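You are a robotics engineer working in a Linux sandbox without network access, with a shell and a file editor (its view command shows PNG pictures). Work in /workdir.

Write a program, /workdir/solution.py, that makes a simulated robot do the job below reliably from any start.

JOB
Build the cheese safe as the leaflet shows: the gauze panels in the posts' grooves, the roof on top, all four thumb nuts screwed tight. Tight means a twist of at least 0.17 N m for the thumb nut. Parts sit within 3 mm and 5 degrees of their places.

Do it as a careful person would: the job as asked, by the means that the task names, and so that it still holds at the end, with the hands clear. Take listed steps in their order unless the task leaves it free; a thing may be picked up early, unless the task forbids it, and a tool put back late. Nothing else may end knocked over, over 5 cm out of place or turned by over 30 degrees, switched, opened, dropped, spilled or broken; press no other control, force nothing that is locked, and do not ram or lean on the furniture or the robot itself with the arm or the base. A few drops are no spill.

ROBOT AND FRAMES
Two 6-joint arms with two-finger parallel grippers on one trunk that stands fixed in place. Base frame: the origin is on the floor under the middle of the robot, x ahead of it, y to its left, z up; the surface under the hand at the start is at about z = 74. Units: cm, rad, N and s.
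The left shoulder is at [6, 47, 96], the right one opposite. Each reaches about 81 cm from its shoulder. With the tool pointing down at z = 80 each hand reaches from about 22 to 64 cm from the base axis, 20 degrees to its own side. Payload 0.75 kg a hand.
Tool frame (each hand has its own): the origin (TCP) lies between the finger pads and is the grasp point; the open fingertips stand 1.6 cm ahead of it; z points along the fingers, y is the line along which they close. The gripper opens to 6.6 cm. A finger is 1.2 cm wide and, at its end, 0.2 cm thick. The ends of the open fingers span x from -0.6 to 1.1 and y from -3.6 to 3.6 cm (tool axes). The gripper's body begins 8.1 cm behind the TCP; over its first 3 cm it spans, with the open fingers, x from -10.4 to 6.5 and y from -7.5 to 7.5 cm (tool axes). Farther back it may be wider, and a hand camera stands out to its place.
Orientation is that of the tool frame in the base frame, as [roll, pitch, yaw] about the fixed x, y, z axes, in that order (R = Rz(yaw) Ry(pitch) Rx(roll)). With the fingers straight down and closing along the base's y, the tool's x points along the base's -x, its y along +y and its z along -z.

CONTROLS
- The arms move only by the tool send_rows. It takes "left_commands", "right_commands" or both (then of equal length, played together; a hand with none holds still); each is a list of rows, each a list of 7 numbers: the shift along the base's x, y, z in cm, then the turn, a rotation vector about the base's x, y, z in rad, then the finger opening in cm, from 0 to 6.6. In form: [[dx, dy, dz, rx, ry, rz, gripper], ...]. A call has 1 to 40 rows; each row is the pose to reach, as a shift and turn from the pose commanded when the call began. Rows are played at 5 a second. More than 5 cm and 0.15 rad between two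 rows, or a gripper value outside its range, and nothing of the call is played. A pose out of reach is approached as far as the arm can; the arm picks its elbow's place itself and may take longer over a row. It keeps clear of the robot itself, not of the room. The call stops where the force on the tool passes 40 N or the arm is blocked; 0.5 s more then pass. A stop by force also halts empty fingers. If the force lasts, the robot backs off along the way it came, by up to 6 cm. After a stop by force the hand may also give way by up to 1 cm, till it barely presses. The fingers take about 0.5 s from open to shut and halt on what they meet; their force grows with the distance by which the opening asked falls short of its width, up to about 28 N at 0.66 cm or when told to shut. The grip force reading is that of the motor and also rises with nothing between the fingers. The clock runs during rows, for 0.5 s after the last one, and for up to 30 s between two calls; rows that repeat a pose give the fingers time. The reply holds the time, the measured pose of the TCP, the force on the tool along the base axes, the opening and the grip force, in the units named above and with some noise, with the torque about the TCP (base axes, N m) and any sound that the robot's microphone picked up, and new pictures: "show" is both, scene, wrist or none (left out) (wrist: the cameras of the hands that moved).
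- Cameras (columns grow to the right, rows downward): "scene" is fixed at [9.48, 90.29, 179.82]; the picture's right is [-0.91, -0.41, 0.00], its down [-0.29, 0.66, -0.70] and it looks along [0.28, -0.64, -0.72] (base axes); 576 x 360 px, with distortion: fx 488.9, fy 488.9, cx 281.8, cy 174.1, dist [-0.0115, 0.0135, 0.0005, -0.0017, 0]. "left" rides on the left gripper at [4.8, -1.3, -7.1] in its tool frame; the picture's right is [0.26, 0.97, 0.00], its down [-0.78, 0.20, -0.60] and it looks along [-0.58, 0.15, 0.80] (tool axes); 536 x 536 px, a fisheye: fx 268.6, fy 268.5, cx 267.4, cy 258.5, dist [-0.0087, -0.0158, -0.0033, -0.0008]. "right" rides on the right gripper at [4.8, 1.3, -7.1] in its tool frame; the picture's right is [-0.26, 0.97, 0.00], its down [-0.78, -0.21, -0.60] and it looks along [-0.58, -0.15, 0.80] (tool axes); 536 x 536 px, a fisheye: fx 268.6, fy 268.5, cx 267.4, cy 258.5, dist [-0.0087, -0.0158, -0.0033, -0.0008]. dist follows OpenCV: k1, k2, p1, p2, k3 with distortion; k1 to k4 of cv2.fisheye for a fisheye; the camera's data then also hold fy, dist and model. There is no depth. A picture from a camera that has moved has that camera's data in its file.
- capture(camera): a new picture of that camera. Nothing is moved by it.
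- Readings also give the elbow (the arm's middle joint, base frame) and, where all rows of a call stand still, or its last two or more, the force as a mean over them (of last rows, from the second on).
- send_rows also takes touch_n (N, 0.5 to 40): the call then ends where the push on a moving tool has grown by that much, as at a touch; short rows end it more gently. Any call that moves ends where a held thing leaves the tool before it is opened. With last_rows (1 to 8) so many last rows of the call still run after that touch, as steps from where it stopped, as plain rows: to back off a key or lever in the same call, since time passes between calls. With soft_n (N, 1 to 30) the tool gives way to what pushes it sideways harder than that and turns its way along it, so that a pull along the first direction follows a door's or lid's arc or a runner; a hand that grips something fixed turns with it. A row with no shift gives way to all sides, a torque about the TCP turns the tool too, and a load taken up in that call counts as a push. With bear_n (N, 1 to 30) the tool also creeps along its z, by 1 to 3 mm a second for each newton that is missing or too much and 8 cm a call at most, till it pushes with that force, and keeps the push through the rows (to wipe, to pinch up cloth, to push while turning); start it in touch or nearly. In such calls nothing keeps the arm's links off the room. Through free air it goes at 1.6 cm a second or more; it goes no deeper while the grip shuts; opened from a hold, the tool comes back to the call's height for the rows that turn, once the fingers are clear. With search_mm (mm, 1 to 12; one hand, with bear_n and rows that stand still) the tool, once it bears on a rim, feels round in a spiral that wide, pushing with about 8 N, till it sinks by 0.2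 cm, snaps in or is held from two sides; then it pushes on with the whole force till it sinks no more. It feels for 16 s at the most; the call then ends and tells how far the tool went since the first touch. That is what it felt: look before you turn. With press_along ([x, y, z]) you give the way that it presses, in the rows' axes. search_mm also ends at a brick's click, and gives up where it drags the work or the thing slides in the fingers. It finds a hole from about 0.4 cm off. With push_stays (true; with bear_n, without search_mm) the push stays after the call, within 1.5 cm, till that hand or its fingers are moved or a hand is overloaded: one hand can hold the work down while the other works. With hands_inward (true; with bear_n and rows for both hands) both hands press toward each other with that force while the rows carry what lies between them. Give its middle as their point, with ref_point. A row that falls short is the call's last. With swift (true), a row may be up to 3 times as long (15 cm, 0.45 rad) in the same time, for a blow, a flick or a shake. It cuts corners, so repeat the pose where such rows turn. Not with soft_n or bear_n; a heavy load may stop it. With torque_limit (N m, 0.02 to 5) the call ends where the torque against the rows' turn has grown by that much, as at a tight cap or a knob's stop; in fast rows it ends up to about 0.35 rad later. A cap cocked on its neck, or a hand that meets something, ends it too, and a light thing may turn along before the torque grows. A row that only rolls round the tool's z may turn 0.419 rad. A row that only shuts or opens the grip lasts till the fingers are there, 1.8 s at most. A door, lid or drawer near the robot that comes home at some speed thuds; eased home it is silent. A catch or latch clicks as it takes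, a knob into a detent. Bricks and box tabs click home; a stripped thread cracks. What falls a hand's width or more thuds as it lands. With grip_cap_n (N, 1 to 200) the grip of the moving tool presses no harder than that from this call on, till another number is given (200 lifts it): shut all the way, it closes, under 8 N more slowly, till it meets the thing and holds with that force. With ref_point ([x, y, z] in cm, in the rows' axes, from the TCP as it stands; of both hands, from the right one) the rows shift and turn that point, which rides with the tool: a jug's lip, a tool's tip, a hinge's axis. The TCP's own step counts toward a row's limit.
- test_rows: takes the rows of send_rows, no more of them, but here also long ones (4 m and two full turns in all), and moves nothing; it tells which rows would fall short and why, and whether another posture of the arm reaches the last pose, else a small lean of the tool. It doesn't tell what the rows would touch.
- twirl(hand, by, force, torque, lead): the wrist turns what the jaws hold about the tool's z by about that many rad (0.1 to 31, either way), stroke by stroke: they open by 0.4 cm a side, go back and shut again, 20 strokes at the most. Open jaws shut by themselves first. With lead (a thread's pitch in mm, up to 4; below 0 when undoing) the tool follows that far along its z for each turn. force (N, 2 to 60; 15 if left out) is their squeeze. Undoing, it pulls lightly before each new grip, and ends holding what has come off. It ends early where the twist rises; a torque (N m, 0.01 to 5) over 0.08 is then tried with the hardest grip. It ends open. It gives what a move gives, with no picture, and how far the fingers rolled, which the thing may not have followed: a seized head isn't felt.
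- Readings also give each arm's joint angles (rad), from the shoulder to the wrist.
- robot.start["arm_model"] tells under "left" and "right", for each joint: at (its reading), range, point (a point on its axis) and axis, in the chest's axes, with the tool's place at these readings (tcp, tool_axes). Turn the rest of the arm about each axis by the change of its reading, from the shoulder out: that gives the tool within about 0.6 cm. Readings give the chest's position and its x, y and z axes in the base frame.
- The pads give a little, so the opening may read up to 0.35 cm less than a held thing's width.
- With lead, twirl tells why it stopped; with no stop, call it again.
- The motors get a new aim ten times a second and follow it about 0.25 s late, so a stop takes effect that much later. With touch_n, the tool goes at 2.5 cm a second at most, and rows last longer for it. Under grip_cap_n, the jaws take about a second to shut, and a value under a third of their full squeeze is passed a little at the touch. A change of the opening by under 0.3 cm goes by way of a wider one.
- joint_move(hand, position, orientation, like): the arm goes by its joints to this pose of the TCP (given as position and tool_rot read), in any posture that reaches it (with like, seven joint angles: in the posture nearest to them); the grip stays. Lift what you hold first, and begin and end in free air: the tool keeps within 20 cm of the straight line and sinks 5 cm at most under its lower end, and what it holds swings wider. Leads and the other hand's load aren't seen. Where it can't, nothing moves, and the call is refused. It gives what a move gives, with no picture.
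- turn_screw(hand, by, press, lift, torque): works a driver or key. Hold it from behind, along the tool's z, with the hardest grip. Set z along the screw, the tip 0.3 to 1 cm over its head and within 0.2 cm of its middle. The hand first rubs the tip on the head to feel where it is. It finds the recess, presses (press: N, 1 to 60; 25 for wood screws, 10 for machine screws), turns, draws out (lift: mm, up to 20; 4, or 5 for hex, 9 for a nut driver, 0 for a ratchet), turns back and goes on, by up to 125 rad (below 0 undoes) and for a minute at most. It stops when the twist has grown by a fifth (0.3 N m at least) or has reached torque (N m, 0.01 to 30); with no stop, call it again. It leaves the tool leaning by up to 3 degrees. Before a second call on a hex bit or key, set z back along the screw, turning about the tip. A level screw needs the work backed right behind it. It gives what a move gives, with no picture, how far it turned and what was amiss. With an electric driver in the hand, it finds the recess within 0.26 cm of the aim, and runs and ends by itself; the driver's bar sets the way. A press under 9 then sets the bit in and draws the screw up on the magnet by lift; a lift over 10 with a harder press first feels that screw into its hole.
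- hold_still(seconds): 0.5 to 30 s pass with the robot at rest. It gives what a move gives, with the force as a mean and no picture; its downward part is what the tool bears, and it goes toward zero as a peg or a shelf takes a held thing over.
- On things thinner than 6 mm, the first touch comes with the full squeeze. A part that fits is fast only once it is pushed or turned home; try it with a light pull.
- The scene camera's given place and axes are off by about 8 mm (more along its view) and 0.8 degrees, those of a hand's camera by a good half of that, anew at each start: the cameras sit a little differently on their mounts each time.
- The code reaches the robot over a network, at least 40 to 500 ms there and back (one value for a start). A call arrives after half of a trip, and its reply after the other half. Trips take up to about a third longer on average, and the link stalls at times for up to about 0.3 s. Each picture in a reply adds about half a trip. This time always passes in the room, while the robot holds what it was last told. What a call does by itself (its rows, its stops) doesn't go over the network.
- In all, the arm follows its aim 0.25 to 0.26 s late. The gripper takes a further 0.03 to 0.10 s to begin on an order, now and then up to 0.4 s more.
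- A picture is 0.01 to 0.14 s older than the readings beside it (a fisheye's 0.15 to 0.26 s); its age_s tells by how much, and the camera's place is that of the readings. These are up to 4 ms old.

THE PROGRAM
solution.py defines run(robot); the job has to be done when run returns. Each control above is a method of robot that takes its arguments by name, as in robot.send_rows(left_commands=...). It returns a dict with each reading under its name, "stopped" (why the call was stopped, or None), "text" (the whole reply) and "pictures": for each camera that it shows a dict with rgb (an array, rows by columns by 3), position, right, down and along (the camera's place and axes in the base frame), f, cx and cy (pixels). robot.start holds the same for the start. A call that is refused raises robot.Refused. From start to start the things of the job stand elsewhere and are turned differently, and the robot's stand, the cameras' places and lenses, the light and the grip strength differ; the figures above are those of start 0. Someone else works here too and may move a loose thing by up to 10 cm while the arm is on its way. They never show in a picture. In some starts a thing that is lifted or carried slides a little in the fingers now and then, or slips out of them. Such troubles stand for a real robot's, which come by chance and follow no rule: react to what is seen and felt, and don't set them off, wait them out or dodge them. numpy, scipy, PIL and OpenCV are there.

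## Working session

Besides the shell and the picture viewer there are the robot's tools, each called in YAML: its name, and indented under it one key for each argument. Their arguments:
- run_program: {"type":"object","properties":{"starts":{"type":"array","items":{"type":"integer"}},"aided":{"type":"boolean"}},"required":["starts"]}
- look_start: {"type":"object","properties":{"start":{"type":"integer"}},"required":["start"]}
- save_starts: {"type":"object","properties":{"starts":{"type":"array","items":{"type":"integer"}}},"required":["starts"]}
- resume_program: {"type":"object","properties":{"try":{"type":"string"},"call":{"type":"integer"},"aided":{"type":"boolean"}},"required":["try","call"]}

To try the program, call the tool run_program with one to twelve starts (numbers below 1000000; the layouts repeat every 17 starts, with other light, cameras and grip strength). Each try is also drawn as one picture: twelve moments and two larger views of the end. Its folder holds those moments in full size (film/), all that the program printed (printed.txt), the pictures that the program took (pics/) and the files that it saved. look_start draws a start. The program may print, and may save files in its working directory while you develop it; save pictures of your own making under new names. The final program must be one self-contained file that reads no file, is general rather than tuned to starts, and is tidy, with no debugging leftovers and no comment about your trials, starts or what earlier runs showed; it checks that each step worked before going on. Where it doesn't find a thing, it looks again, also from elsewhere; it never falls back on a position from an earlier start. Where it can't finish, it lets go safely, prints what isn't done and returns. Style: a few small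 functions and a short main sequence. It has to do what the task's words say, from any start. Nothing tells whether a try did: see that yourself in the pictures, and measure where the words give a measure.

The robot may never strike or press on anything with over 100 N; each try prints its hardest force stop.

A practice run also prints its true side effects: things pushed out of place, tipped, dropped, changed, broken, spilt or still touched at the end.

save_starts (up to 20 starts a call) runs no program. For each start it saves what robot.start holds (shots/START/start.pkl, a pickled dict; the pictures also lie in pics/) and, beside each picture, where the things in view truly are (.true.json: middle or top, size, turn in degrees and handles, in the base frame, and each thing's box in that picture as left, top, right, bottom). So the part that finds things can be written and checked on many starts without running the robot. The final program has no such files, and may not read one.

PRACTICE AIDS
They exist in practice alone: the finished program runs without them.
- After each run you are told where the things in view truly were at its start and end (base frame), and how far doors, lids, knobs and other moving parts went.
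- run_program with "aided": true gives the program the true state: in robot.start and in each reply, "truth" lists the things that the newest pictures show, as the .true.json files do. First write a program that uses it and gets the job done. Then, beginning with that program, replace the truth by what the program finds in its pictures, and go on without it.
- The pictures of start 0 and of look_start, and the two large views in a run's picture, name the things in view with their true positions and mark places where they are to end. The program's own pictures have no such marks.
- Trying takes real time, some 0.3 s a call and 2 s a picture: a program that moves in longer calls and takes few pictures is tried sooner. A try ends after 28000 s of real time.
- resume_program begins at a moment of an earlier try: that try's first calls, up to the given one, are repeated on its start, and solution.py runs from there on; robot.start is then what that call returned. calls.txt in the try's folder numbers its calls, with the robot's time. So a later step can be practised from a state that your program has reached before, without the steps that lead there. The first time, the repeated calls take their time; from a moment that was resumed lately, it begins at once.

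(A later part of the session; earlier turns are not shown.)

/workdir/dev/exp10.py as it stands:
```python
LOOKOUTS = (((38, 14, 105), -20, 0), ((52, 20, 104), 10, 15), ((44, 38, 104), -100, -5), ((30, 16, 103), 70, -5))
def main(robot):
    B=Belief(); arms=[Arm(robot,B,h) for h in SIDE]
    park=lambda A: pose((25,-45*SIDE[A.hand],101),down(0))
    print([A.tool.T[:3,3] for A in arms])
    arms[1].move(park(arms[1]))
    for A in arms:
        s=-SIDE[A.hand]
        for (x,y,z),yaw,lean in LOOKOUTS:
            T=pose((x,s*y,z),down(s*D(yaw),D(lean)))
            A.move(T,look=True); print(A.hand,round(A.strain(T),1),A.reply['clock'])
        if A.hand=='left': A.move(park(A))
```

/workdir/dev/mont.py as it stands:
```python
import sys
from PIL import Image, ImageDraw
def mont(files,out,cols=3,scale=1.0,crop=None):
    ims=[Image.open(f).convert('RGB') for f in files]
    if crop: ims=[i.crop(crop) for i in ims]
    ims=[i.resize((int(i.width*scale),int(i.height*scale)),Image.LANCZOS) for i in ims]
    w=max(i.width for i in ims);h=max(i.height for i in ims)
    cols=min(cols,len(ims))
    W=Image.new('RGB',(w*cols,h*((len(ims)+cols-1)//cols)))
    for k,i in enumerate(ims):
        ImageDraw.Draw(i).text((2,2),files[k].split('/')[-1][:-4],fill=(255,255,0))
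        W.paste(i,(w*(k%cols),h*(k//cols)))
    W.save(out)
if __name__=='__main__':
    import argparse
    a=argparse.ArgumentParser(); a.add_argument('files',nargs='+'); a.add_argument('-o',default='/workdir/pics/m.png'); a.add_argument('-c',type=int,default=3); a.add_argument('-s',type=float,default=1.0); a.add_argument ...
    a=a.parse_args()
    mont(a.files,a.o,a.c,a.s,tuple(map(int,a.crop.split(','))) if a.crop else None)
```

run_program:
  starts: [34,35,36,37,38,39,40,41,42]
  aided: true

```text
start 34: the program ran to its end; ended at 67 s after 12 calls; force stops 0; side effects: none; picture: runs/012_start34/film.png
truly, at the start (base frame, cm): cheese safe base middle [55.5, 5.8, 75.0], turned 37.0 degrees; corner post middle [60.2, 42.3, 81.0], turned -70.0 degrees; corner post middle [62.2, 37.1, 81.0], turned -70.0 degrees; corner post middle [64.1, 31.9, 81.0], turned -70.0 degrees; corner post middle [66.0, 26.8, 81.0], turned -70.0 degrees; short gauze panel middle [35.6, 37.7, 79.3], turned -89.0 degrees; long gauze panel middle [40.4, 37.8, 79.3], turned -89.0 degrees; short gauze panel middle [45.2, 37.8, 79.3], turned -89.0 degrees; long gauze panel middle [50.0, 37.9, 79.3], turned -89.0 degrees; cheese safe roof middle [47.3, -25.9, 75.9], turned -89.0 degrees; thumb nut middle [59.4, -44.6, 74.6], turned 158.0 degrees; thumb nut middle [69.2, -36.6, 74.6], turned 56.0 degrees; thumb nut middle [60.8, -26.6, 74.6], turned 90.0 degrees; thumb nut middle [66.4, -17.0, 74.6], turned 175.0 degrees; panel holder middle [42.8, 37.8, 75.1], turned -89.0 degrees; post holder middle [63.1, 34.5, 75.0], turned -70.0 degrees
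truly, at the end (base frame, cm): cheese safe base middle [55.5, 5.8, 75.0], turned 37.0 degrees; corner post middle [60.2, 42.3, 81.0], turned -70.0 degrees; corner post middle [62.2, 37.1, 81.0], turned -70.0 degrees; corner post middle [64.1, 31.9, 81.0], turned -70.0 degrees; corner post middle [66.0, 26.8, 81.0], turned -70.0 degrees; short gauze panel middle [35.6, 37.7, 79.3], turned -89.0 degrees; long gauze panel middle [40.4, 37.8, 79.3], turned -89.0 degrees; short gauze panel middle [45.2, 37.8, 79.3], turned -89.0 degrees; long gauze panel middle [50.0, 37.9, 79.3], turned -89.0 degrees; cheese safe roof middle [47.3, -25.9, 75.9], turned -89.0 degrees; thumb nut middle [59.4, -44.6, 74.6], turned 158.0 degrees; thumb nut middle [69.2, -36.6, 74.6], turned 56.0 degrees; thumb nut middle [60.8, -26.6, 74.6], turned 90.0 degrees; thumb nut middle [66.4, -17.0, 74.6], turned 175.0 degrees; panel holder middle [42.8, 37.8, 75.1], turned -89.0 degrees
[array([43.71, 28.09, 99.28]), array([ 28.31,  -6.37, 107.19])]
left 0 8.0
left 1.1 11.1
left 0 19.1
left 0 31.5
right 0 43.5
right 1.1 46.7
right 0 54.7
right 0 67.1
calls 12 real 66 in calls 65

start 35: the program ran to its end; ended at 63 s after 12 calls; force stops 0; side effects: none; picture: runs/012_start35/film.png
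truly, at the start (base frame, cm): cheese safe base middle [36.6, 3.5, 75.0], turned -128.0 degrees; corner post middle [51.5, 40.9, 81.0], turned -98.0 degrees; corner post middle [50.7, 35.5, 81.0], turned -98.0 degrees; corner post middle [49.9, 30.0, 81.0], turned -98.0 degrees; corner post middle [49.1, 24.6, 81.0], turned -98.0 degrees; short gauze panel middle [23.8, 34.9, 79.3], turned -101.0 degrees; long gauze panel middle [28.5, 34.0, 79.3], turned -101.0 degrees; short gauze panel middle [33.2, 33.1, 79.3], turned -101.0 degrees; long gauze panel middle [37.9, 32.2, 79.3], turned -101.0 degrees; cheese safe roof middle [37.0, -29.9, 75.9], turned -80.0 degrees; thumb nut middle [31.8, -50.8, 74.6], turned 3.0 degrees; thumb nut middle [42.4, -13.5, 74.6], turned 29.0 degrees; thumb nut middle [54.0, 0.6, 74.6], turned -80.0 degrees; thumb nut middle [53.9, -21.3, 74.6], turned -25.0 degrees; panel holder middle [30.9, 33.6, 75.1], turned -101.0 degrees; post holder middle [50.3, 32.8, 75.0], turned -98.0 degrees
truly, at the end (base frame, cm): cheese safe base middle [36.6, 3.5, 75.0], turned -128.0 degrees; corner post middle [51.5, 40.9, 81.0], turned -98.0 degrees; corner post middle [50.7, 35.5, 81.0], turned -98.0 degrees; corner post middle [49.9, 30.0, 81.0], turned -98.0 degrees; corner post middle [49.1, 24.6, 81.0], turned -98.0 degrees; short gauze panel middle [23.8, 34.9, 79.3], turned -101.0 degrees; long gauze panel middle [28.5, 34.0, 79.3], turned -101.0 degrees; short gauze panel middle [33.2, 33.1, 79.3], turned -101.0 degrees; long gauze panel middle [37.9, 32.2, 79.3], turned -101.0 degrees; cheese safe roof middle [37.0, -29.9, 75.9], turned -80.0 degrees; thumb nut middle [31.8, -50.8, 74.6], turned 3.0 degrees; thumb nut middle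 [42.4, -13.5, 74.6], turned 29.0 degrees; thumb nut middle [54.0, 0.6, 74.6], turned -80.0 degrees; thumb nut middle [53.9, -21.3, 74.6], turned -25.0 degrees; panel holder middle [30.9, 33.6, 75.1], turned -101.0 degrees; post holder middle [50.3, 32.8, 75.0], turned -98.0 degrees
[array([ 35.97,  21.41, 103.65]), array([ 28.17,  -7.01, 108.23])]
left 0 7.4
left 1.1 10.2
left 0 17.8
left 0 29.6
right 0 40.8
right 1.1 43.6
right 0 51.2
right 0 63.0
calls 12 real 64 in calls 64

start 36: the program ran to its end; ended at 69 s after 12 calls; force stops 0; side effects: none; picture: runs/012_start36/film.png
truly, at the start (base frame, cm): cheese safe base middle [38.1, 10.2, 75.0], turned -16.0 degrees; corner post middle [51.6, 45.5, 81.0], turned -92.0 degrees; corner post middle [51.3, 40.0, 81.0], turned -92.0 degrees; corner post middle [51.1, 34.6, 81.0], turned -92.0 degrees; corner post middle [50.8, 29.1, 81.0], turned -92.0 degrees; short gauze panel middle [24.9, 40.2, 79.3], turned -90.0 degrees; long gauze panel middle [29.7, 40.2, 79.3], turned -90.0 degrees; short gauze panel middle [34.5, 40.2, 79.3], turned -90.0 degrees; long gauze panel middle [39.3, 40.2, 79.3], turned -90.0 degrees; cheese safe roof middle [36.5, -17.6, 75.9], turned -89.0 degrees; thumb nut middle [52.7, -17.4, 74.6], turned 102.0 degrees; thumb nut middle [36.2, -32.3, 74.6], turned 156.0 degrees; thumb nut middle [38.6, -38.8, 74.6], turned 55.0 degrees; thumb nut middle [47.3, -39.4, 74.6], turned 52.0 degrees; post holder middle [51.2, 37.3, 75.0], turned -92.0 degrees; panel holder middle [32.1, 40.2, 75.1], turned -90.0 degrees
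truly, at the end (base frame, cm): cheese safe base middle [38.1, 10.2, 75.0], turned -16.0 degrees; corner post middle [51.6, 45.5, 81.0], turned -92.0 degrees; corner post middle [51.3, 40.0, 81.0], turned -92.0 degrees; corner post middle [51.1, 34.6, 81.0], turned -92.0 degrees; corner post middle [50.8, 29.1, 81.0], turned -92.0 degrees; short gauze panel middle [24.9, 40.2, 79.3], turned -90.0 degrees; long gauze panel middle [29.7, 40.2, 79.3], turned -90.0 degrees; short gauze panel middle [34.5, 40.2, 79.3], turned -90.0 degrees; long gauze panel middle [39.3, 40.2, 79.3], turned -90.0 degrees; cheese safe roof middle [36.5, -17.6, 75.9], turned -89.0 degrees; thumb nut middle [52.7, -17.4, 74.6], turned 102.0 degrees; thumb nut middle [36.2, -32.3, 74.6], turned 156.0 degrees; thumb nut middle [38.6, -38.8, 74.6], turned 55.0 degrees; thumb nut middle [47.3, -39.4, 74.6], turned 52.0 degrees; panel holder middle [32.1, 40.2, 75.1], turned -90.0 degrees; post holder middle [51.2, 37.3, 75.0], turned -92.0 degrees
[array([ 41.1 ,  22.31, 101.18]), array([34.22, -8.78, 98.28])]
left 0 7.4
left 1.1 10.8
left 0 19.0
left 0 31.8
right 0 44.0
right 1.1 47.4
right 0 55.6
right 0 68.6
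calls 12 real 66 in calls 66

start 37: the program ran to its end; ended at 67 s after 12 calls; force stops 0; side effects: none; picture: runs/012_start37/film.png
truly, at the start (base frame, cm): cheese safe base middle [41.9, 4.4, 75.0], turned 35.0 degrees; corner post middle [58.8, 42.5, 81.0], turned -109.0 degrees; corner post middle [57.0, 37.3, 81.0], turned -109.0 degrees; corner post middle [55.2, 32.1, 81.0], turned -109.0 degrees; corner post middle [53.4, 26.9, 81.0], turned -109.0 degrees; short gauze panel middle [29.5, 32.9, 79.3], turned -94.0 degrees; long gauze panel middle [34.3, 32.6, 79.3], turned -94.0 degrees; short gauze panel middle [39.1, 32.3, 79.3], turned -94.0 degrees; long gauze panel middle [43.9, 32.0, 79.3], turned -94.0 degrees; cheese safe roof middle [38.7, -26.2, 75.9], turned -74.0 degrees; thumb nut middle [62.8, -41.6, 74.6], turned 165.0 degrees; thumb nut middle [49.0, -43.8, 74.6], turned 72.0 degrees; thumb nut middle [61.2, -32.5, 74.6], turned -86.0 degrees; thumb nut middle [59.6, -21.7, 74.6], turned -90.0 degrees; panel holder middle [36.7, 32.4, 75.1], turned -94.0 degrees; post holder middle [56.1, 34.7, 75.0], turned -109.0 degrees
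truly, at the end (base frame, cm): cheese safe base middle [41.9, 4.4, 75.0], turned 35.0 degrees; corner post middle [58.8, 42.5, 81.0], turned -109.0 degrees; corner post middle [57.0, 37.3, 81.0], turned -109.0 degrees; corner post middle [55.2, 32.1, 81.0], turned -109.0 degrees; corner post middle [53.4, 26.9, 81.0], turned -109.0 degrees; short gauze panel middle [29.5, 32.9, 79.3], turned -94.0 degrees; long gauze panel middle [34.3, 32.6, 79.3], turned -94.0 degrees; short gauze panel middle [39.1, 32.3, 79.3], turned -94.0 degrees; long gauze panel middle [43.9, 32.0, 79.3], turned -94.0 degrees; cheese safe roof middle [38.7, -26.2, 75.9], turned -74.0 degrees; thumb nut middle [62.8, -41.6, 74.6], turned 165.0 degrees; thumb nut middle [49.0, -43.8, 74.6], turned 72.0 degrees; thumb nut middle [61.2, -32.5, 74.6], turned -86.0 degrees; thumb nut middle [59.6, -21.7, 74.6], turned -90.0 degrees; panel holder middle [36.7, 32.4, 75.1], turned -94.0 degrees; post holder middle [56.1, 34.7, 75.0], turned -109.0 degrees
[array([ 38.49,  23.33, 100.72]), array([ 33.25, -12.2 , 105.21])]
left 0 7.2
left 1.1 10.3
left 0 18.4
left 0 30.8
right 0 42.6
right 1.1 45.8
right 0 53.8
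right 0 66.3
calls 12 real 64 in calls 64

start 38: the program ran to its end; ended at 66 s after 12 calls; force stops 0; side effects: none; picture: runs/012_start38/film.png
truly, at the start (base frame, cm): cheese safe base middle [47.7, 6.4, 75.0], turned 106.0 degrees; corner post middle [62.0, 47.3, 81.0], turned -85.0 degrees; corner post middle [62.5, 41.8, 81.0], turned -85.0 degrees; corner post middle [63.0, 36.4, 81.0], turned -85.0 degrees; corner post middle [63.5, 30.9, 81.0], turned -85.0 degrees; short gauze panel middle [34.7, 36.1, 79.3], turned -101.0 degrees; long gauze panel middle [39.4, 35.1, 79.3], turned -101.0 degrees; short gauze panel middle [44.1, 34.2, 79.3], turned -101.0 degrees; long gauze panel middle [48.8, 33.3, 79.3], turned -101.0 degrees; cheese safe roof middle [41.9, -27.6, 75.9], turned -103.0 degrees; thumb nut middle [65.0, -6.4, 74.6], turned -170.0 degrees; thumb nut middle [56.2, -36.2, 74.6], turned 34.0 degrees; thumb nut middle [67.8, -19.7, 74.6], turned -85.0 degrees; thumb nut middle [60.8, -11.2, 74.6], turned 37.0 degrees; panel holder middle [41.8, 34.7, 75.1], turned -101.0 degrees; post holder middle [62.7, 39.1, 75.0], turned -85.0 degrees
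truly, at the end (base frame, cm): cheese safe base middle [47.7, 6.4, 75.0], turned 106.0 degrees; corner post middle [62.0, 47.3, 81.0], turned -85.0 degrees; corner post middle [62.5, 41.8, 81.0], turned -85.0 degrees; corner post middle [63.0, 36.4, 81.0], turned -85.0 degrees; corner post middle [63.5, 30.9, 81.0], turned -85.0 degrees; short gauze panel middle [34.7, 36.1, 79.3], turned -101.0 degrees; long gauze panel middle [39.4, 35.1, 79.3], turned -101.0 degrees; short gauze panel middle [44.1, 34.2, 79.3], turned -101.0 degrees; long gauze panel middle [48.8, 33.3, 79.3], turned -101.0 degrees; cheese safe roof middle [41.9, -27.6, 75.9], turned -103.0 degrees; thumb nut middle [65.0, -6.4, 74.6], turned -170.0 degrees; thumb nut middle [56.2, -36.2, 74.6], turned 34.0 degrees; thumb nut middle [67.8, -19.7, 74.6], turned -85.0 degrees; thumb nut middle [60.8, -11.2, 74.6], turned 37.0 degrees; panel holder middle [41.8, 34.7, 75.1], turned -101.0 degrees
[array([43.85, 25.62, 99.08]), array([ 33.36, -11.78,  98.62])]
left 0 7.1
left 1.1 10.3
left 0 18.2
left 0 30.6
right 0 42.6
right 1.1 45.7
right 0 53.6
right 0 66.0
calls 12 real 63 in calls 63

start 39: the program ran to its end; ended at 70 s after 12 calls; force stops 0; side effects: none; picture: runs/012_start39/film.png
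truly, at the start (base frame, cm): cheese safe base middle [43.6, -2.5, 75.0], turned -118.0 degrees; corner post middle [61.9, 24.9, 81.0], turned -93.0 degrees; corner post middle [61.6, 19.4, 81.0], turned -93.0 degrees; corner post middle [61.4, 13.9, 81.0], turned -93.0 degrees; corner post middle [61.1, 8.4, 81.0], turned -93.0 degrees; short gauze panel middle [32.7, 24.4, 79.3], turned -71.0 degrees; long gauze panel middle [37.2, 25.9, 79.3], turned -71.0 degrees; short gauze panel middle [41.8, 27.5, 79.3], turned -71.0 degrees; long gauze panel middle [46.3, 29.0, 79.3], turned -71.0 degrees; cheese safe roof middle [41.2, -31.7, 75.9], turned 88.0 degrees; thumb nut middle [61.2, -6.0, 74.6], turned -62.0 degrees; thumb nut middle [57.9, -51.4, 74.6], turned 73.0 degrees; thumb nut middle [51.6, -48.3, 74.6], turned 43.0 degrees; thumb nut middle [62.6, -17.1, 74.6], turned 124.0 degrees
truly, at the end (base frame, cm): cheese safe base middle [43.6, -2.5, 75.0], turned -118.0 degrees; corner post middle [61.9, 24.9, 81.0], turned -93.0 degrees; corner post middle [61.6, 19.4, 81.0], turned -93.0 degrees; corner post middle [61.4, 13.9, 81.0], turned -93.0 degrees; corner post middle [61.1, 8.4, 81.0], turned -93.0 degrees; short gauze panel middle [32.7, 24.4, 79.3], turned -71.0 degrees; long gauze panel middle [37.2, 25.9, 79.3], turned -71.0 degrees; short gauze panel middle [41.8, 27.5, 79.3], turned -71.0 degrees; long gauze panel middle [46.3, 29.0, 79.3], turned -71.0 degrees; cheese safe roof middle [41.2, -31.7, 75.9], turned 88.0 degrees; thumb nut middle [61.2, -6.0, 74.6], turned -62.0 degrees; thumb nut middle [57.9, -51.4, 74.6], turned 73.0 degrees; thumb nut middle [51.6, -48.3, 74.6], turned 43.0 degrees; thumb nut middle [62.6, -17.1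, 74.6], turned 124.0 degrees; panel holder middle [39.5, 26.7, 75.1], turned -71.0 degrees
[array([ 36.29,  67.15, 103.65]), array([ 30.41, -18.06, 106.9 ])]
left 0 10.0
left 1.1 13.2
left 0 21.3
left 0 33.8
right 0 45.9
right 1.1 49.1
right 0 57.1
right 0 69.7
calls 12 real 66 in calls 66

start 40: the program ran to its end; ended at 67 s after 12 calls; force stops 0; side effects: none; picture: runs/012_start40/film.png
truly, at the start (base frame, cm): cheese safe base middle [44.3, 6.8, 75.0], turned 10.0 degrees; corner post middle [62.0, 30.1, 81.0], turned -92.0 degrees; corner post middle [61.8, 24.6, 81.0], turned -92.0 degrees; corner post middle [61.6, 19.1, 81.0], turned -92.0 degrees; corner post middle [61.4, 13.6, 81.0], turned -92.0 degrees; short gauze panel middle [38.0, 28.7, 79.3], turned -85.0 degrees; long gauze panel middle [42.8, 29.1, 79.3], turned -85.0 degrees; short gauze panel middle [47.6, 29.5, 79.3], turned -85.0 degrees; long gauze panel middle [52.3, 29.8, 79.3], turned -85.0 degrees; cheese safe roof middle [48.3, -43.2, 75.9], turned -98.0 degrees; thumb nut middle [66.9, -26.5, 74.6], turned 47.0 degrees; thumb nut middle [67.9, -34.5, 74.6], turned -134.0 degrees; thumb nut middle [47.9, -14.9, 74.6], turned 80.0 degrees; thumb nut middle [55.1, -15.3, 74.6], turned 16.0 degrees
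truly, at the end (base frame, cm): cheese safe base middle [44.3, 6.8, 75.0], turned 10.0 degrees; corner post middle [62.0, 30.1, 81.0], turned -92.0 degrees; corner post middle [61.8, 24.6, 81.0], turned -92.0 degrees; corner post middle [61.6, 19.1, 81.0], turned -92.0 degrees; corner post middle [61.4, 13.6, 81.0], turned -92.0 degrees; short gauze panel middle [38.0, 28.7, 79.3], turned -85.0 degrees; long gauze panel middle [42.8, 29.1, 79.3], turned -85.0 degrees; short gauze panel middle [47.6, 29.5, 79.3], turned -85.0 degrees; long gauze panel middle [52.3, 29.8, 79.3], turned -85.0 degrees; cheese safe roof middle [48.3, -43.2, 75.9], turned -98.0 degrees; thumb nut middle [66.9, -26.5, 74.6], turned 47.0 degrees; thumb nut middle [67.9, -34.5, 74.6], turned -134.0 degrees; thumb nut middle [47.9, -14.9, 74.6], turned 80.0 degrees; thumb nut middle [55.1, -15.3, 74.6], turned 16.0 degrees; panel holder middle [45.2, 29.3, 75.1], turned -85.0 degrees
[array([ 32.38,  72.12, 105.31]), array([ 26.09, -12.6 , 107.51])]
left 0 10.5
left 1.1 13.4
left 0 21.1
left 0 33.0
right 0 44.5
right 1.1 47.4
right 0 55.0
right 0 67.0
calls 12 real 65 in calls 64

start 41: the program ran to its end; ended at 68 s after 12 calls; force stops 0; side effects: none; picture: runs/012_start41/film.png
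truly, at the start (base frame, cm): cheese safe base middle [45.8, 17.9, 75.0], turned 120.0 degrees; corner post middle [58.8, 52.5, 81.0], turned -82.0 degrees; corner post middle [59.5, 47.1, 81.0], turned -82.0 degrees; corner post middle [60.3, 41.6, 81.0], turned -82.0 degrees; corner post middle [61.1, 36.2, 81.0], turned -82.0 degrees; short gauze panel middle [31.4, 50.1, 79.3], turned -93.0 degrees; long gauze panel middle [36.2, 49.9, 79.3], turned -93.0 degrees; short gauze panel middle [41.0, 49.7, 79.3], turned -93.0 degrees; long gauze panel middle [45.8, 49.5, 79.3], turned -93.0 degrees; cheese safe roof middle [40.1, -15.7, 75.9], turned -81.0 degrees; thumb nut middle [58.9, -23.2, 74.6], turned -79.0 degrees; thumb nut middle [63.3, 29.8, 74.6], turned 100.0 degrees; thumb nut middle [29.1, 9.5, 74.6], turned -26.0 degrees; thumb nut middle [62.8, -12.4, 74.6], turned 77.0 degrees; panel holder middle [38.6, 49.8, 75.1], turned -93.0 degrees
truly, at the end (base frame, cm): cheese safe base middle [45.8, 17.9, 75.0], turned 120.0 degrees; corner post middle [58.8, 52.5, 81.0], turned -82.0 degrees; corner post middle [59.5, 47.1, 81.0], turned -82.0 degrees; corner post middle [60.3, 41.6, 81.0], turned -82.0 degrees; corner post middle [61.1, 36.2, 81.0], turned -82.0 degrees; short gauze panel middle [31.4, 50.1, 79.3], turned -93.0 degrees; long gauze panel middle [36.2, 49.9, 79.3], turned -93.0 degrees; short gauze panel middle [41.0, 49.7, 79.3], turned -93.0 degrees; long gauze panel middle [45.8, 49.5, 79.3], turned -93.0 degrees; cheese safe roof middle [40.1, -15.7, 75.9], turned -81.0 degrees; thumb nut middle [58.9, -23.2, 74.6], turned -79.0 degrees; thumb nut middle [63.3, 29.8, 74.6], turned 100.0 degrees; thumb nut middle [29.1, 9.5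, 74.6], turned -26.0 degrees; thumb nut middle [62.8, -12.4, 74.6], turned 77.0 degrees; panel holder middle [38.6, 49.8, 75.1], turned -93.0 degrees; post holder middle [59.9, 44.4, 75.0], turned -82.0 degrees
[array([ 30.81,  34.48, 108.37]), array([28.84,  2.43, 95.51])]
left 0 9.0
left 1.1 12.1
left 0 20.0
left 0 32.4
right 0 44.1
right 1.1 47.1
right 0 55.0
right 0 67.3
calls 12 real 70 in calls 70

start 42: the program ran to its end; ended at 66 s after 12 calls; force stops 0; side effects: none; picture: runs/012_start42/film.png
truly, at the start (base frame, cm): cheese safe base middle [40.1, 13.4, 75.0], turned 129.0 degrees; corner post middle [56.8, 57.1, 81.0], turned -102.0 degrees; corner post middle [55.6, 51.7, 81.0], turned -102.0 degrees; corner post middle [54.4, 46.4, 81.0], turned -102.0 degrees; corner post middle [53.2, 41.0, 81.0], turned -102.0 degrees; short gauze panel middle [27.9, 45.9, 79.3], turned -114.0 degrees; long gauze panel middle [32.3, 44.0, 79.3], turned -114.0 degrees; short gauze panel middle [36.6, 42.0, 79.3], turned -114.0 degrees; long gauze panel middle [41.0, 40.0, 79.3], turned -114.0 degrees; cheese safe roof middle [39.1, -21.8, 75.9], turned 68.0 degrees; thumb nut middle [57.0, 19.4, 74.6], turned -141.0 degrees; thumb nut middle [57.8, 13.1, 74.6], turned 76.0 degrees; thumb nut middle [64.9, -27.4, 74.6], turned 179.0 degrees; thumb nut middle [54.2, -6.6, 74.6], turned -173.0 degrees; panel holder middle [34.5, 43.0, 75.1], turned -114.0 degrees; post holder middle [55.0, 49.1, 75.0], turned -102.0 degrees
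truly, at the end (base frame, cm): cheese safe base middle [40.1, 13.4, 75.0], turned 129.0 degrees; corner post middle [56.8, 57.1, 81.0], turned -102.0 degrees; corner post middle [55.6, 51.7, 81.0], turned -102.0 degrees; corner post middle [54.4, 46.4, 81.0], turned -102.0 degrees; corner post middle [53.2, 41.0, 81.0], turned -102.0 degrees; short gauze panel middle [27.9, 45.9, 79.3], turned -114.0 degrees; long gauze panel middle [32.3, 44.0, 79.3], turned -114.0 degrees; short gauze panel middle [36.6, 42.0, 79.3], turned -114.0 degrees; long gauze panel middle [41.0, 40.0, 79.3], turned -114.0 degrees; cheese safe roof middle [39.1, -21.8, 75.9], turned 68.0 degrees; thumb nut middle [57.0, 19.4, 74.6], turned -141.0 degrees; thumb nut middle [57.8, 13.1, 74.6], turned 76.0 degrees; thumb nut middle [64.9, -27.4, 74.6], turned 179.0 degrees; thumb nut middle [54.2, -6.6, 74.6], turned -173.0 degrees; panel holder middle [34.5, 43.0, 75.1], turned -114.0 degrees; post holder middle [55.0, 49.1, 75.0], turned -102.0 degrees
[array([ 32.17,  26.79, 104.94]), array([ 35.06,  -4.61, 102.89])]
left 0 8.8
left 1.1 11.8
left 0 19.7
left 0 31.9
right 0 43.4
right 1.1 46.4
right 0 54.2
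right 0 66.3
calls 12 real 66 in calls 65
```

run_program:
  starts: [43,44,45,46,47,48,49,50]
  aided: true

```text
start 43: the program ran to its end; ended at 69 s after 12 calls; force stops 0; side effects: none; picture: runs/013_start43/film.png
truly, at the start (base frame, cm): cheese safe base middle [38.7, 16.8, 75.0], turned -174.0 degrees; corner post middle [50.5, 47.4, 81.0], turned -92.0 degrees; corner post middle [50.3, 41.9, 81.0], turned -92.0 degrees; corner post middle [50.1, 36.4, 81.0], turned -92.0 degrees; corner post middle [49.9, 30.9, 81.0], turned -92.0 degrees; short gauze panel middle [25.9, 39.6, 79.3], turned -88.0 degrees; long gauze panel middle [30.7, 39.8, 79.3], turned -88.0 degrees; short gauze panel middle [35.5, 40.0, 79.3], turned -88.0 degrees; long gauze panel middle [40.3, 40.2, 79.3], turned -88.0 degrees; cheese safe roof middle [29.5, -15.1, 75.9], turned -98.0 degrees; thumb nut middle [56.0, -10.3, 74.6], turned -16.0 degrees; thumb nut middle [50.7, -33.1, 74.6], turned 157.0 degrees; thumb nut middle [53.2, -5.0, 74.6], turned 65.0 degrees; thumb nut middle [43.5, -5.9, 74.6], turned 90.0 degrees; post holder middle [50.2, 39.1, 75.0], turned -92.0 degrees; panel holder middle [33.1, 39.9, 75.1], turned -88.0 degrees
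truly, at the end (base frame, cm): cheese safe base middle [38.7, 16.8, 75.0], turned -174.0 degrees; corner post middle [50.5, 47.4, 81.0], turned -92.0 degrees; corner post middle [50.3, 41.9, 81.0], turned -92.0 degrees; corner post middle [50.1, 36.4, 81.0], turned -92.0 degrees; corner post middle [49.9, 30.9, 81.0], turned -92.0 degrees; short gauze panel middle [25.9, 39.6, 79.3], turned -88.0 degrees; long gauze panel middle [30.7, 39.8, 79.3], turned -88.0 degrees; short gauze panel middle [35.5, 40.0, 79.3], turned -88.0 degrees; long gauze panel middle [40.3, 40.2, 79.3], turned -88.0 degrees; cheese safe roof middle [29.5, -15.1, 75.9], turned -98.0 degrees; thumb nut middle [56.0, -10.3, 74.6], turned -16.0 degrees; thumb nut middle [50.7, -33.1, 74.6], turned 157.0 degrees; thumb nut middle [53.2, -5.0, 74.6], turned 65.0 degrees; thumb nut middle [43.5, -5.9, 74.6], turned 90.0 degrees; panel holder middle [33.1, 39.9, 75.1], turned -88.0 degrees; post holder middle [50.2, 39.1, 75.0], turned -92.0 degrees
[array([ 45.07,  36.67, 102.41]), array([ 28.96,  -1.99, 103.69])]
left 0 9.0
left 1.1 12.2
left 0 20.2
left 0 32.7
right 0 44.7
right 1.1 47.9
right 0 56.0
right 0 68.4
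calls 12 real 73 in calls 73

start 44: the program ran to its end; ended at 69 s after 12 calls; force stops 0; side effects: none; picture: runs/013_start44/film.png
truly, at the start (base frame, cm): cheese safe base middle [48.1, 4.5, 75.0], turned 84.0 degrees; corner post middle [59.6, 38.1, 81.0], turned -84.0 degrees; corner post middle [60.2, 32.7, 81.0], turned -84.0 degrees; corner post middle [60.8, 27.2, 81.0], turned -84.0 degrees; corner post middle [61.4, 21.7, 81.0], turned -84.0 degrees; short gauze panel middle [30.6, 34.2, 79.3], turned -89.0 degrees; long gauze panel middle [35.4, 34.3, 79.3], turned -89.0 degrees; short gauze panel middle [40.2, 34.4, 79.3], turned -89.0 degrees; long gauze panel middle [45.0, 34.5, 79.3], turned -89.0 degrees; cheese safe roof middle [45.1, -37.2, 75.9], turned -76.0 degrees; thumb nut middle [37.0, -13.1, 74.6], turned 146.0 degrees; thumb nut middle [55.8, -11.5, 74.6], turned -16.0 degrees; thumb nut middle [69.5, -25.0, 74.6], turned -148.0 degrees; thumb nut middle [46.9, -15.1, 74.6], turned 166.0 degrees
truly, at the end (base frame, cm): cheese safe base middle [48.1, 4.5, 75.0], turned 84.0 degrees; corner post middle [59.6, 38.1, 81.0], turned -84.0 degrees; corner post middle [60.2, 32.7, 81.0], turned -84.0 degrees; corner post middle [60.8, 27.2, 81.0], turned -84.0 degrees; corner post middle [61.4, 21.7, 81.0], turned -84.0 degrees; short gauze panel middle [30.6, 34.2, 79.3], turned -89.0 degrees; long gauze panel middle [35.4, 34.3, 79.3], turned -89.0 degrees; short gauze panel middle [40.2, 34.4, 79.3], turned -89.0 degrees; long gauze panel middle [45.0, 34.5, 79.3], turned -89.0 degrees; cheese safe roof middle [45.1, -37.2, 75.9], turned -76.0 degrees; thumb nut middle [37.0, -13.1, 74.6],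 turned 146.0 degrees; thumb nut middle [55.8, -11.5, 74.6], turned -16.0 degrees; thumb nut middle [69.5, -25.0, 74.6], turned -148.0 degrees; thumb nut middle [46.9, -15.1, 74.6], turned 166.0 degrees; panel holder middle [37.8, 34.3, 75.1], turned -89.0 degrees
[array([ 31.93,  72.43, 100.57]), array([ 33.3 , -12.05, 102.15])]
left 0 10.8
left 1.1 13.9
left 0 21.8
left 0 34.0
right 0 45.7
right 1.1 48.8
right 0 56.7
right 0 69.0
calls 12 real 73 in calls 73

start 45: the program ran to its end; ended at 71 s after 12 calls; force stops 0; side effects: none; picture: runs/013_start45/film.png
truly, at the start (base frame, cm): cheese safe base middle [33.1, 11.9, 75.0], turned 174.0 degrees; corner post middle [54.6, 52.1, 81.0], turned -102.0 degrees; corner post middle [53.5, 46.7, 81.0], turned -102.0 degrees; corner post middle [52.3, 41.4, 81.0], turned -102.0 degrees; corner post middle [51.1, 36.0, 81.0], turned -102.0 degrees; short gauze panel middle [22.6, 37.4, 79.3], turned -102.0 degrees; long gauze panel middle [27.3, 36.4, 79.3], turned -102.0 degrees; short gauze panel middle [32.0, 35.4, 79.3], turned -102.0 degrees; long gauze panel middle [36.7, 34.5, 79.3], turned -102.0 degrees; cheese safe roof middle [30.1, -26.1, 75.9], turned 81.0 degrees; thumb nut middle [40.7, -3.0, 74.6], turned -129.0 degrees; thumb nut middle [56.9, -23.7, 74.6], turned 16.0 degrees; thumb nut middle [23.4, -4.8, 74.6], turned -63.0 degrees; thumb nut middle [50.5, -11.8, 74.6], turned 115.0 degrees; panel holder middle [29.7, 35.9, 75.1], turned -102.0 degrees; post holder middle [52.9, 44.0, 75.0], turned -102.0 degrees
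truly, at the end (base frame, cm): cheese safe base middle [33.1, 11.9, 75.0], turned 174.0 degrees; corner post middle [54.6, 52.1, 81.0], turned -102.0 degrees; corner post middle [53.5, 46.7, 81.0], turned -102.0 degrees; corner post middle [52.3, 41.4, 81.0], turned -102.0 degrees; corner post middle [51.1, 36.0, 81.0], turned -102.0 degrees; short gauze panel middle [22.6, 37.4, 79.3], turned -102.0 degrees; long gauze panel middle [27.3, 36.4, 79.3], turned -102.0 degrees; short gauze panel middle [32.0, 35.4, 79.3], turned -102.0 degrees; long gauze panel middle [36.7, 34.5, 79.3], turned -102.0 degrees; cheese safe roof middle [30.1, -26.1, 75.9], turned 81.0 degrees; thumb nut middle [40.7, -3.0, 74.6], turned -129.0 degrees; thumb nut middle [56.9, -23.7, 74.6], turned 16.0 degrees; thumb nut middle [23.4, -4.8, 74.6], turned -63.0 degrees; thumb nut middle [50.5, -11.8, 74.6], turned 115.0 degrees; panel holder middle [29.7, 35.9, 75.1], turned -102.0 degrees; post holder middle [52.9, 44.0, 75.0], turned -102.0 degrees
[array([ 39.08,  29.94, 102.17]), array([28.52, -4.67, 95.56])]
left 0 8.5
left 1.1 11.9
left 0 20.1
left 0 33.0
right 0 45.5
right 1.1 48.9
right 0 57.1
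right 0 70.1
calls 12 real 73 in calls 73

start 46: the program ran to its end; ended at 73 s after 12 calls; force stops 0; side effects: none; picture: runs/013_start46/film.png
truly, at the start (base frame, cm): cheese safe base middle [40.4, 7.1, 75.0], turned 75.0 degrees; corner post middle [58.8, 41.5, 81.0], turned -89.0 degrees; corner post middle [58.9, 36.0, 81.0], turned -89.0 degrees; corner post middle [59.0, 30.5, 81.0], turned -89.0 degrees; corner post middle [59.1, 25.0, 81.0], turned -89.0 degrees; short gauze panel middle [36.1, 31.9, 79.3], turned -86.0 degrees; long gauze panel middle [40.9, 32.2, 79.3], turned -86.0 degrees; short gauze panel middle [45.6, 32.6, 79.3], turned -86.0 degrees; long gauze panel middle [50.4, 32.9, 79.3], turned -86.0 degrees; cheese safe roof middle [39.9, -32.3, 75.9], turned -113.0 degrees; thumb nut middle [55.3, -19.3, 74.6], turned 174.0 degrees; thumb nut middle [36.2, -14.7, 74.6], turned -25.0 degrees; thumb nut middle [50.5, -14.2, 74.6], turned -123.0 degrees; thumb nut middle [72.4, -24.9, 74.6], turned 24.0 degrees
truly, at the end (base frame, cm): cheese safe base middle [40.4, 7.1, 75.0], turned 75.0 degrees; corner post middle [58.8, 41.5, 81.0], turned -89.0 degrees; corner post middle [58.9, 36.0, 81.0], turned -89.0 degrees; corner post middle [59.0, 30.5, 81.0], turned -89.0 degrees; corner post middle [59.1, 25.0, 81.0], turned -89.0 degrees; short gauze panel middle [36.1, 31.9, 79.3], turned -86.0 degrees; long gauze panel middle [40.9, 32.2, 79.3], turned -86.0 degrees; short gauze panel middle [45.6, 32.6, 79.3], turned -86.0 degrees; long gauze panel middle [50.4, 32.9, 79.3], turned -86.0 degrees; cheese safe roof middle [39.9, -32.3, 75.9], turned -113.0 degrees; thumb nut middle [55.3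, -19.3, 74.6], turned 174.0 degrees; thumb nut middle [36.2, -14.7, 74.6], turned -25.0 degrees; thumb nut middle [50.5, -14.2, 74.6], turned -123.0 degrees; thumb nut middle [72.4, -24.9, 74.6], turned 24.0 degrees; panel holder middle [43.2, 32.4, 75.1], turned -86.0 degrees; post holder middle [58.9, 33.3, 75.0], turned -89.0 degrees
[array([29.58, 74.4 , 96.76]), array([ 34.27,  -8.86, 103.03])]
left 0 11.6
left 1.1 14.9
left 0 23.1
left 0 35.8
right 0 48.0
right 1.1 51.4
right 0 59.5
right 0 72.2
calls 12 real 76 in calls 76

start 47: the program ran to its end; ended at 63 s after 12 calls; force stops 0; side effects: none; picture: runs/013_start47/film.png
truly, at the start (base frame, cm): cheese safe base middle [42.5, -0.9, 75.0], turned -5.0 degrees; corner post middle [53.0, 35.2, 81.0], turned -88.0 degrees; corner post middle [53.2, 29.7, 81.0], turned -88.0 degrees; corner post middle [53.3, 24.2, 81.0], turned -88.0 degrees; corner post middle [53.5, 18.7, 81.0], turned -88.0 degrees; short gauze panel middle [26.5, 32.4, 79.3], turned -100.0 degrees; long gauze panel middle [31.2, 31.6, 79.3], turned -100.0 degrees; short gauze panel middle [35.9, 30.8, 79.3], turned -100.0 degrees; long gauze panel middle [40.7, 30.0, 79.3], turned -100.0 degrees; cheese safe roof middle [41.3, -29.8, 75.9], turned -95.0 degrees; thumb nut middle [25.0, -13.7, 74.6], turned 9.0 degrees; thumb nut middle [53.8, -14.0, 74.6], turned -145.0 degrees; thumb nut middle [49.1, -15.1, 74.6], turned 88.0 degrees; thumb nut middle [58.7, -25.7, 74.6], turned -176.0 degrees; panel holder middle [33.6, 31.2, 75.1], turned -100.0 degrees; post holder middle [53.3, 27.0, 75.0], turned -88.0 degrees
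truly, at the end (base frame, cm): cheese safe base middle [42.5, -0.9, 75.0], turned -5.0 degrees; corner post middle [53.0, 35.2, 81.0], turned -88.0 degrees; corner post middle [53.2, 29.7, 81.0], turned -88.0 degrees; corner post middle [53.3, 24.2, 81.0], turned -88.0 degrees; corner post middle [53.5, 18.7, 81.0], turned -88.0 degrees; short gauze panel middle [26.5, 32.4, 79.3], turned -100.0 degrees; long gauze panel middle [31.2, 31.6, 79.3], turned -100.0 degrees; short gauze panel middle [35.9, 30.8, 79.3], turned -100.0 degrees; long gauze panel middle [40.7, 30.0, 79.3], turned -100.0 degrees; cheese safe roof middle [41.3, -29.8, 75.9], turned -95.0 degrees; thumb nut middle [25.0, -13.7, 74.6], turned 9.0 degrees; thumb nut middle [53.8, -14.0, 74.6], turned -145.0 degrees; thumb nut middle [49.1, -15.1, 74.6], turned 88.0 degrees; thumb nut middle [58.7, -25.7, 74.6], turned -176.0 degrees; panel holder middle [33.6, 31.2, 75.1], turned -100.0 degrees; post holder middle [53.3, 27.0, 75.0], turned -88.0 degrees
[array([ 26.67,  11.42, 106.8 ]), array([ 27.57,  -8.99, 105.39])]
left 0 7.6
left 1.1 10.4
left 0 18.0
left 0 29.8
right 0 41.0
right 1.1 43.8
right 0 51.4
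right 0 63.1
calls 12 real 65 in calls 65

start 48: the program ran to its end; ended at 64 s after 12 calls; force stops 0; side effects: none; picture: runs/013_start48/film.png
truly, at the start (base frame, cm): cheese safe base middle [34.7, 8.1, 75.0], turned 142.0 degrees; corner post middle [48.1, 44.0, 81.0], turned -87.0 degrees; corner post middle [48.4, 38.5, 81.0], turned -87.0 degrees; corner post middle [48.8, 33.0, 81.0], turned -87.0 degrees; corner post middle [49.1, 27.5, 81.0], turned -87.0 degrees; short gauze panel middle [24.7, 34.0, 79.3], turned -93.0 degrees; long gauze panel middle [29.5, 33.8, 79.3], turned -93.0 degrees; short gauze panel middle [34.3, 33.5, 79.3], turned -93.0 degrees; long gauze panel middle [39.1, 33.3, 79.3], turned -93.0 degrees; cheese safe roof middle [32.4, -30.7, 75.9], turned 87.0 degrees; thumb nut middle [38.5, -11.1, 74.6], turned 93.0 degrees; thumb nut middle [53.1, 8.9, 74.6], turned 21.0 degrees; thumb nut middle [45.8, -17.6, 74.6], turned 29.0 degrees; thumb nut middle [43.5, -13.0, 74.6], turned 172.0 degrees; panel holder middle [31.9, 33.7, 75.1], turned -93.0 degrees; post holder middle [48.6, 35.8, 75.0], turned -87.0 degrees
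truly, at the end (base frame, cm): cheese safe base middle [34.7, 8.1, 75.0], turned 142.0 degrees; corner post middle [48.1, 44.0, 81.0], turned -87.0 degrees; corner post middle [48.4, 38.5, 81.0], turned -87.0 degrees; corner post middle [48.8, 33.0, 81.0], turned -87.0 degrees; corner post middle [49.1, 27.5, 81.0], turned -87.0 degrees; short gauze panel middle [24.7, 34.0, 79.3], turned -93.0 degrees; long gauze panel middle [29.5, 33.8, 79.3], turned -93.0 degrees; short gauze panel middle [34.3, 33.5, 79.3], turned -93.0 degrees; long gauze panel middle [39.1, 33.3, 79.3], turned -93.0 degrees; cheese safe roof middle [32.4, -30.7, 75.9], turned 87.0 degrees; thumb nut middle [38.5, -11.1, 74.6], turned 93.0 degrees; thumb nut middle [53.1, 8.9, 74.6], turned 21.0 degrees; thumb nut middle [45.8, -17.6, 74.6], turned 29.0 degrees; thumb nut middle [43.5, -13.0, 74.6], turned 172.0 degrees; panel holder middle [31.9, 33.7, 75.1], turned -93.0 degrees; post holder middle [48.6, 35.8, 75.0], turned -87.0 degrees
[array([ 36.5 ,  20.46, 102.23]), array([ 28.09,  -7.31, 106.7 ])]
left 0 7.2
left 1.1 10.1
left 0 17.8
left 0 29.6
right 0 41.0
right 1.1 43.9
right 0 51.6
right 0 63.5
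calls 12 real 66 in calls 66

start 49: the program ran to its end; ended at 68 s after 12 calls; force stops 0; side effects: none; picture: runs/013_start49/film.png
truly, at the start (base frame, cm): cheese safe base middle [50.1, -5.6, 75.0], turned 8.0 degrees; corner post middle [67.0, 37.5, 81.0], turned -100.0 degrees; corner post middle [66.0, 32.1, 81.0], turned -100.0 degrees; corner post middle [65.1, 26.6, 81.0], turned -100.0 degrees; corner post middle [64.2, 21.2, 81.0], turned -100.0 degrees; short gauze panel middle [38.3, 28.3, 79.3], turned -72.0 degrees; long gauze panel middle [42.9, 29.7, 79.3], turned -72.0 degrees; short gauze panel middle [47.5, 31.2, 79.3], turned -72.0 degrees; long gauze panel middle [52.0, 32.6, 79.3], turned -72.0 degrees; cheese safe roof middle [43.0, -42.2, 75.9], turned 82.0 degrees; thumb nut middle [45.8, -27.1, 74.6], turned 82.0 degrees; thumb nut middle [42.7, -20.5, 74.6], turned -68.0 degrees; thumb nut middle [56.9, -31.9, 74.6], turned -155.0 degrees; thumb nut middle [60.7, -48.2, 74.6], turned -166.0 degrees
truly, at the end (base frame, cm): cheese safe base middle [50.1, -5.6, 75.0], turned 8.0 degrees; corner post middle [67.0, 37.5, 81.0], turned -100.0 degrees; corner post middle [66.0, 32.1, 81.0], turned -100.0 degrees; corner post middle [65.1, 26.6, 81.0], turned -100.0 degrees; corner post middle [64.2, 21.2, 81.0], turned -100.0 degrees; short gauze panel middle [38.3, 28.3, 79.3], turned -72.0 degrees; long gauze panel middle [42.9, 29.7, 79.3], turned -72.0 degrees; short gauze panel middle [47.5, 31.2, 79.3], turned -72.0 degrees; long gauze panel middle [52.0, 32.6, 79.3], turned -72.0 degrees; cheese safe roof middle [43.0, -42.2, 75.9], turned 82.0 degrees; thumb nut middle [45.8, -27.1,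 74.6], turned 82.0 degrees; thumb nut middle [42.7, -20.5, 74.6], turned -68.0 degrees; thumb nut middle [56.9, -31.9, 74.6], turned -155.0 degrees; thumb nut middle [60.7, -48.2, 74.6], turned -166.0 degrees; panel holder middle [45.2, 30.5, 75.1], turned -72.0 degrees
[array([34.72, 69.05, 98.41]), array([ 35.78, -21.63, 102.04])]
left 0 9.8
left 1.1 12.9
left 0 20.8
left 0 33.0
right 0 44.7
right 1.1 47.8
right 0 55.6
right 0 67.9
calls 12 real 73 in calls 73

start 50: the program ran to its end; ended at 65 s after 12 calls; force stops 0; side effects: none; picture: runs/013_start50/film.png
truly, at the start (base frame, cm): cheese safe base middle [49.1, 9.8, 75.0], turned -150.0 degrees; corner post middle [58.7, 46.0, 81.0], turned -86.0 degrees; corner post middle [59.0, 40.5, 81.0], turned -86.0 degrees; corner post middle [59.4, 35.0, 81.0], turned -86.0 degrees; corner post middle [59.7, 29.6, 81.0], turned -86.0 degrees; short gauze panel middle [33.6, 41.5, 79.3], turned -106.0 degrees; long gauze panel middle [38.3, 40.2, 79.3], turned -106.0 degrees; short gauze panel middle [42.9, 38.9, 79.3], turned -106.0 degrees; long gauze panel middle [47.5, 37.6, 79.3], turned -106.0 degrees; cheese safe roof middle [40.2, -24.8, 75.9], turned -73.0 degrees; thumb nut middle [43.2, -8.8, 74.6], turned 104.0 degrees; thumb nut middle [59.7, -8.1, 74.6], turned -27.0 degrees; thumb nut middle [70.7, -28.2, 74.6], turned -62.0 degrees; thumb nut middle [59.7, -18.7, 74.6], turned -71.0 degrees; panel holder middle [40.6, 39.6, 75.1], turned -106.0 degrees; post holder middle [59.2, 37.8, 75.0], turned -86.0 degrees
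truly, at the end (base frame, cm): cheese safe base middle [49.1, 9.8, 75.0], turned -150.0 degrees; corner post middle [58.7, 46.0, 81.0], turned -86.0 degrees; corner post middle [59.0, 40.5, 81.0], turned -86.0 degrees; corner post middle [59.4, 35.0, 81.0], turned -86.0 degrees; corner post middle [59.7, 29.6, 81.0], turned -86.0 degrees; short gauze panel middle [33.6, 41.5, 79.3], turned -106.0 degrees; long gauze panel middle [38.3, 40.2, 79.3], turned -106.0 degrees; short gauze panel middle [42.9, 38.9, 79.3], turned -106.0 degrees; long gauze panel middle [47.5, 37.6, 79.3], turned -106.0 degrees; cheese safe roof middle [40.2, -24.8, 75.9], turned -73.0 degrees; thumb nut middle [43.2, -8.8, 74.6], turned 104.0 degrees; thumb nut middle [59.7, -8.1, 74.6], turned -27.0 degrees; thumb nut middle [70.7, -28.2, 74.6], turned -62.0 degrees; thumb nut middle [59.7, -18.7, 74.6], turned -71.0 degrees; panel holder middle [40.6, 39.6, 75.1], turned -106.0 degrees; post holder middle [59.2, 37.8, 75.0], turned -86.0 degrees
[array([ 36.35,  20.76, 104.3 ]), array([ 28.21,  -6.84, 107.34])]
left 0 7.4
left 1.1 10.5
left 0 18.3
left 0 30.5
right 0 42.1
right 1.1 45.1
right 0 53.0
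right 0 65.2
calls 12 real 69 in calls 68
```

```bash
cd /workdir
ls runs/012_start34/pics | tr '\n' ' '; python3 dev/mont.py $(ls runs/012_start34/pics/*.png | grep -v 000_) -c 4 -s 0.72
```

```text
000_left.json 000_left.png 000_right.json 000_right.png 000_scene.json 000_scene.png 002_left.json 002_left.png 004_left.json 004_left.png 005_left.json 005_left.png 009_left.json 009_left.png 012_right.json 012_right.png 013_right.json 013_right.png 015_right.json 015_right.png 019_right.json 019_right.png 
```

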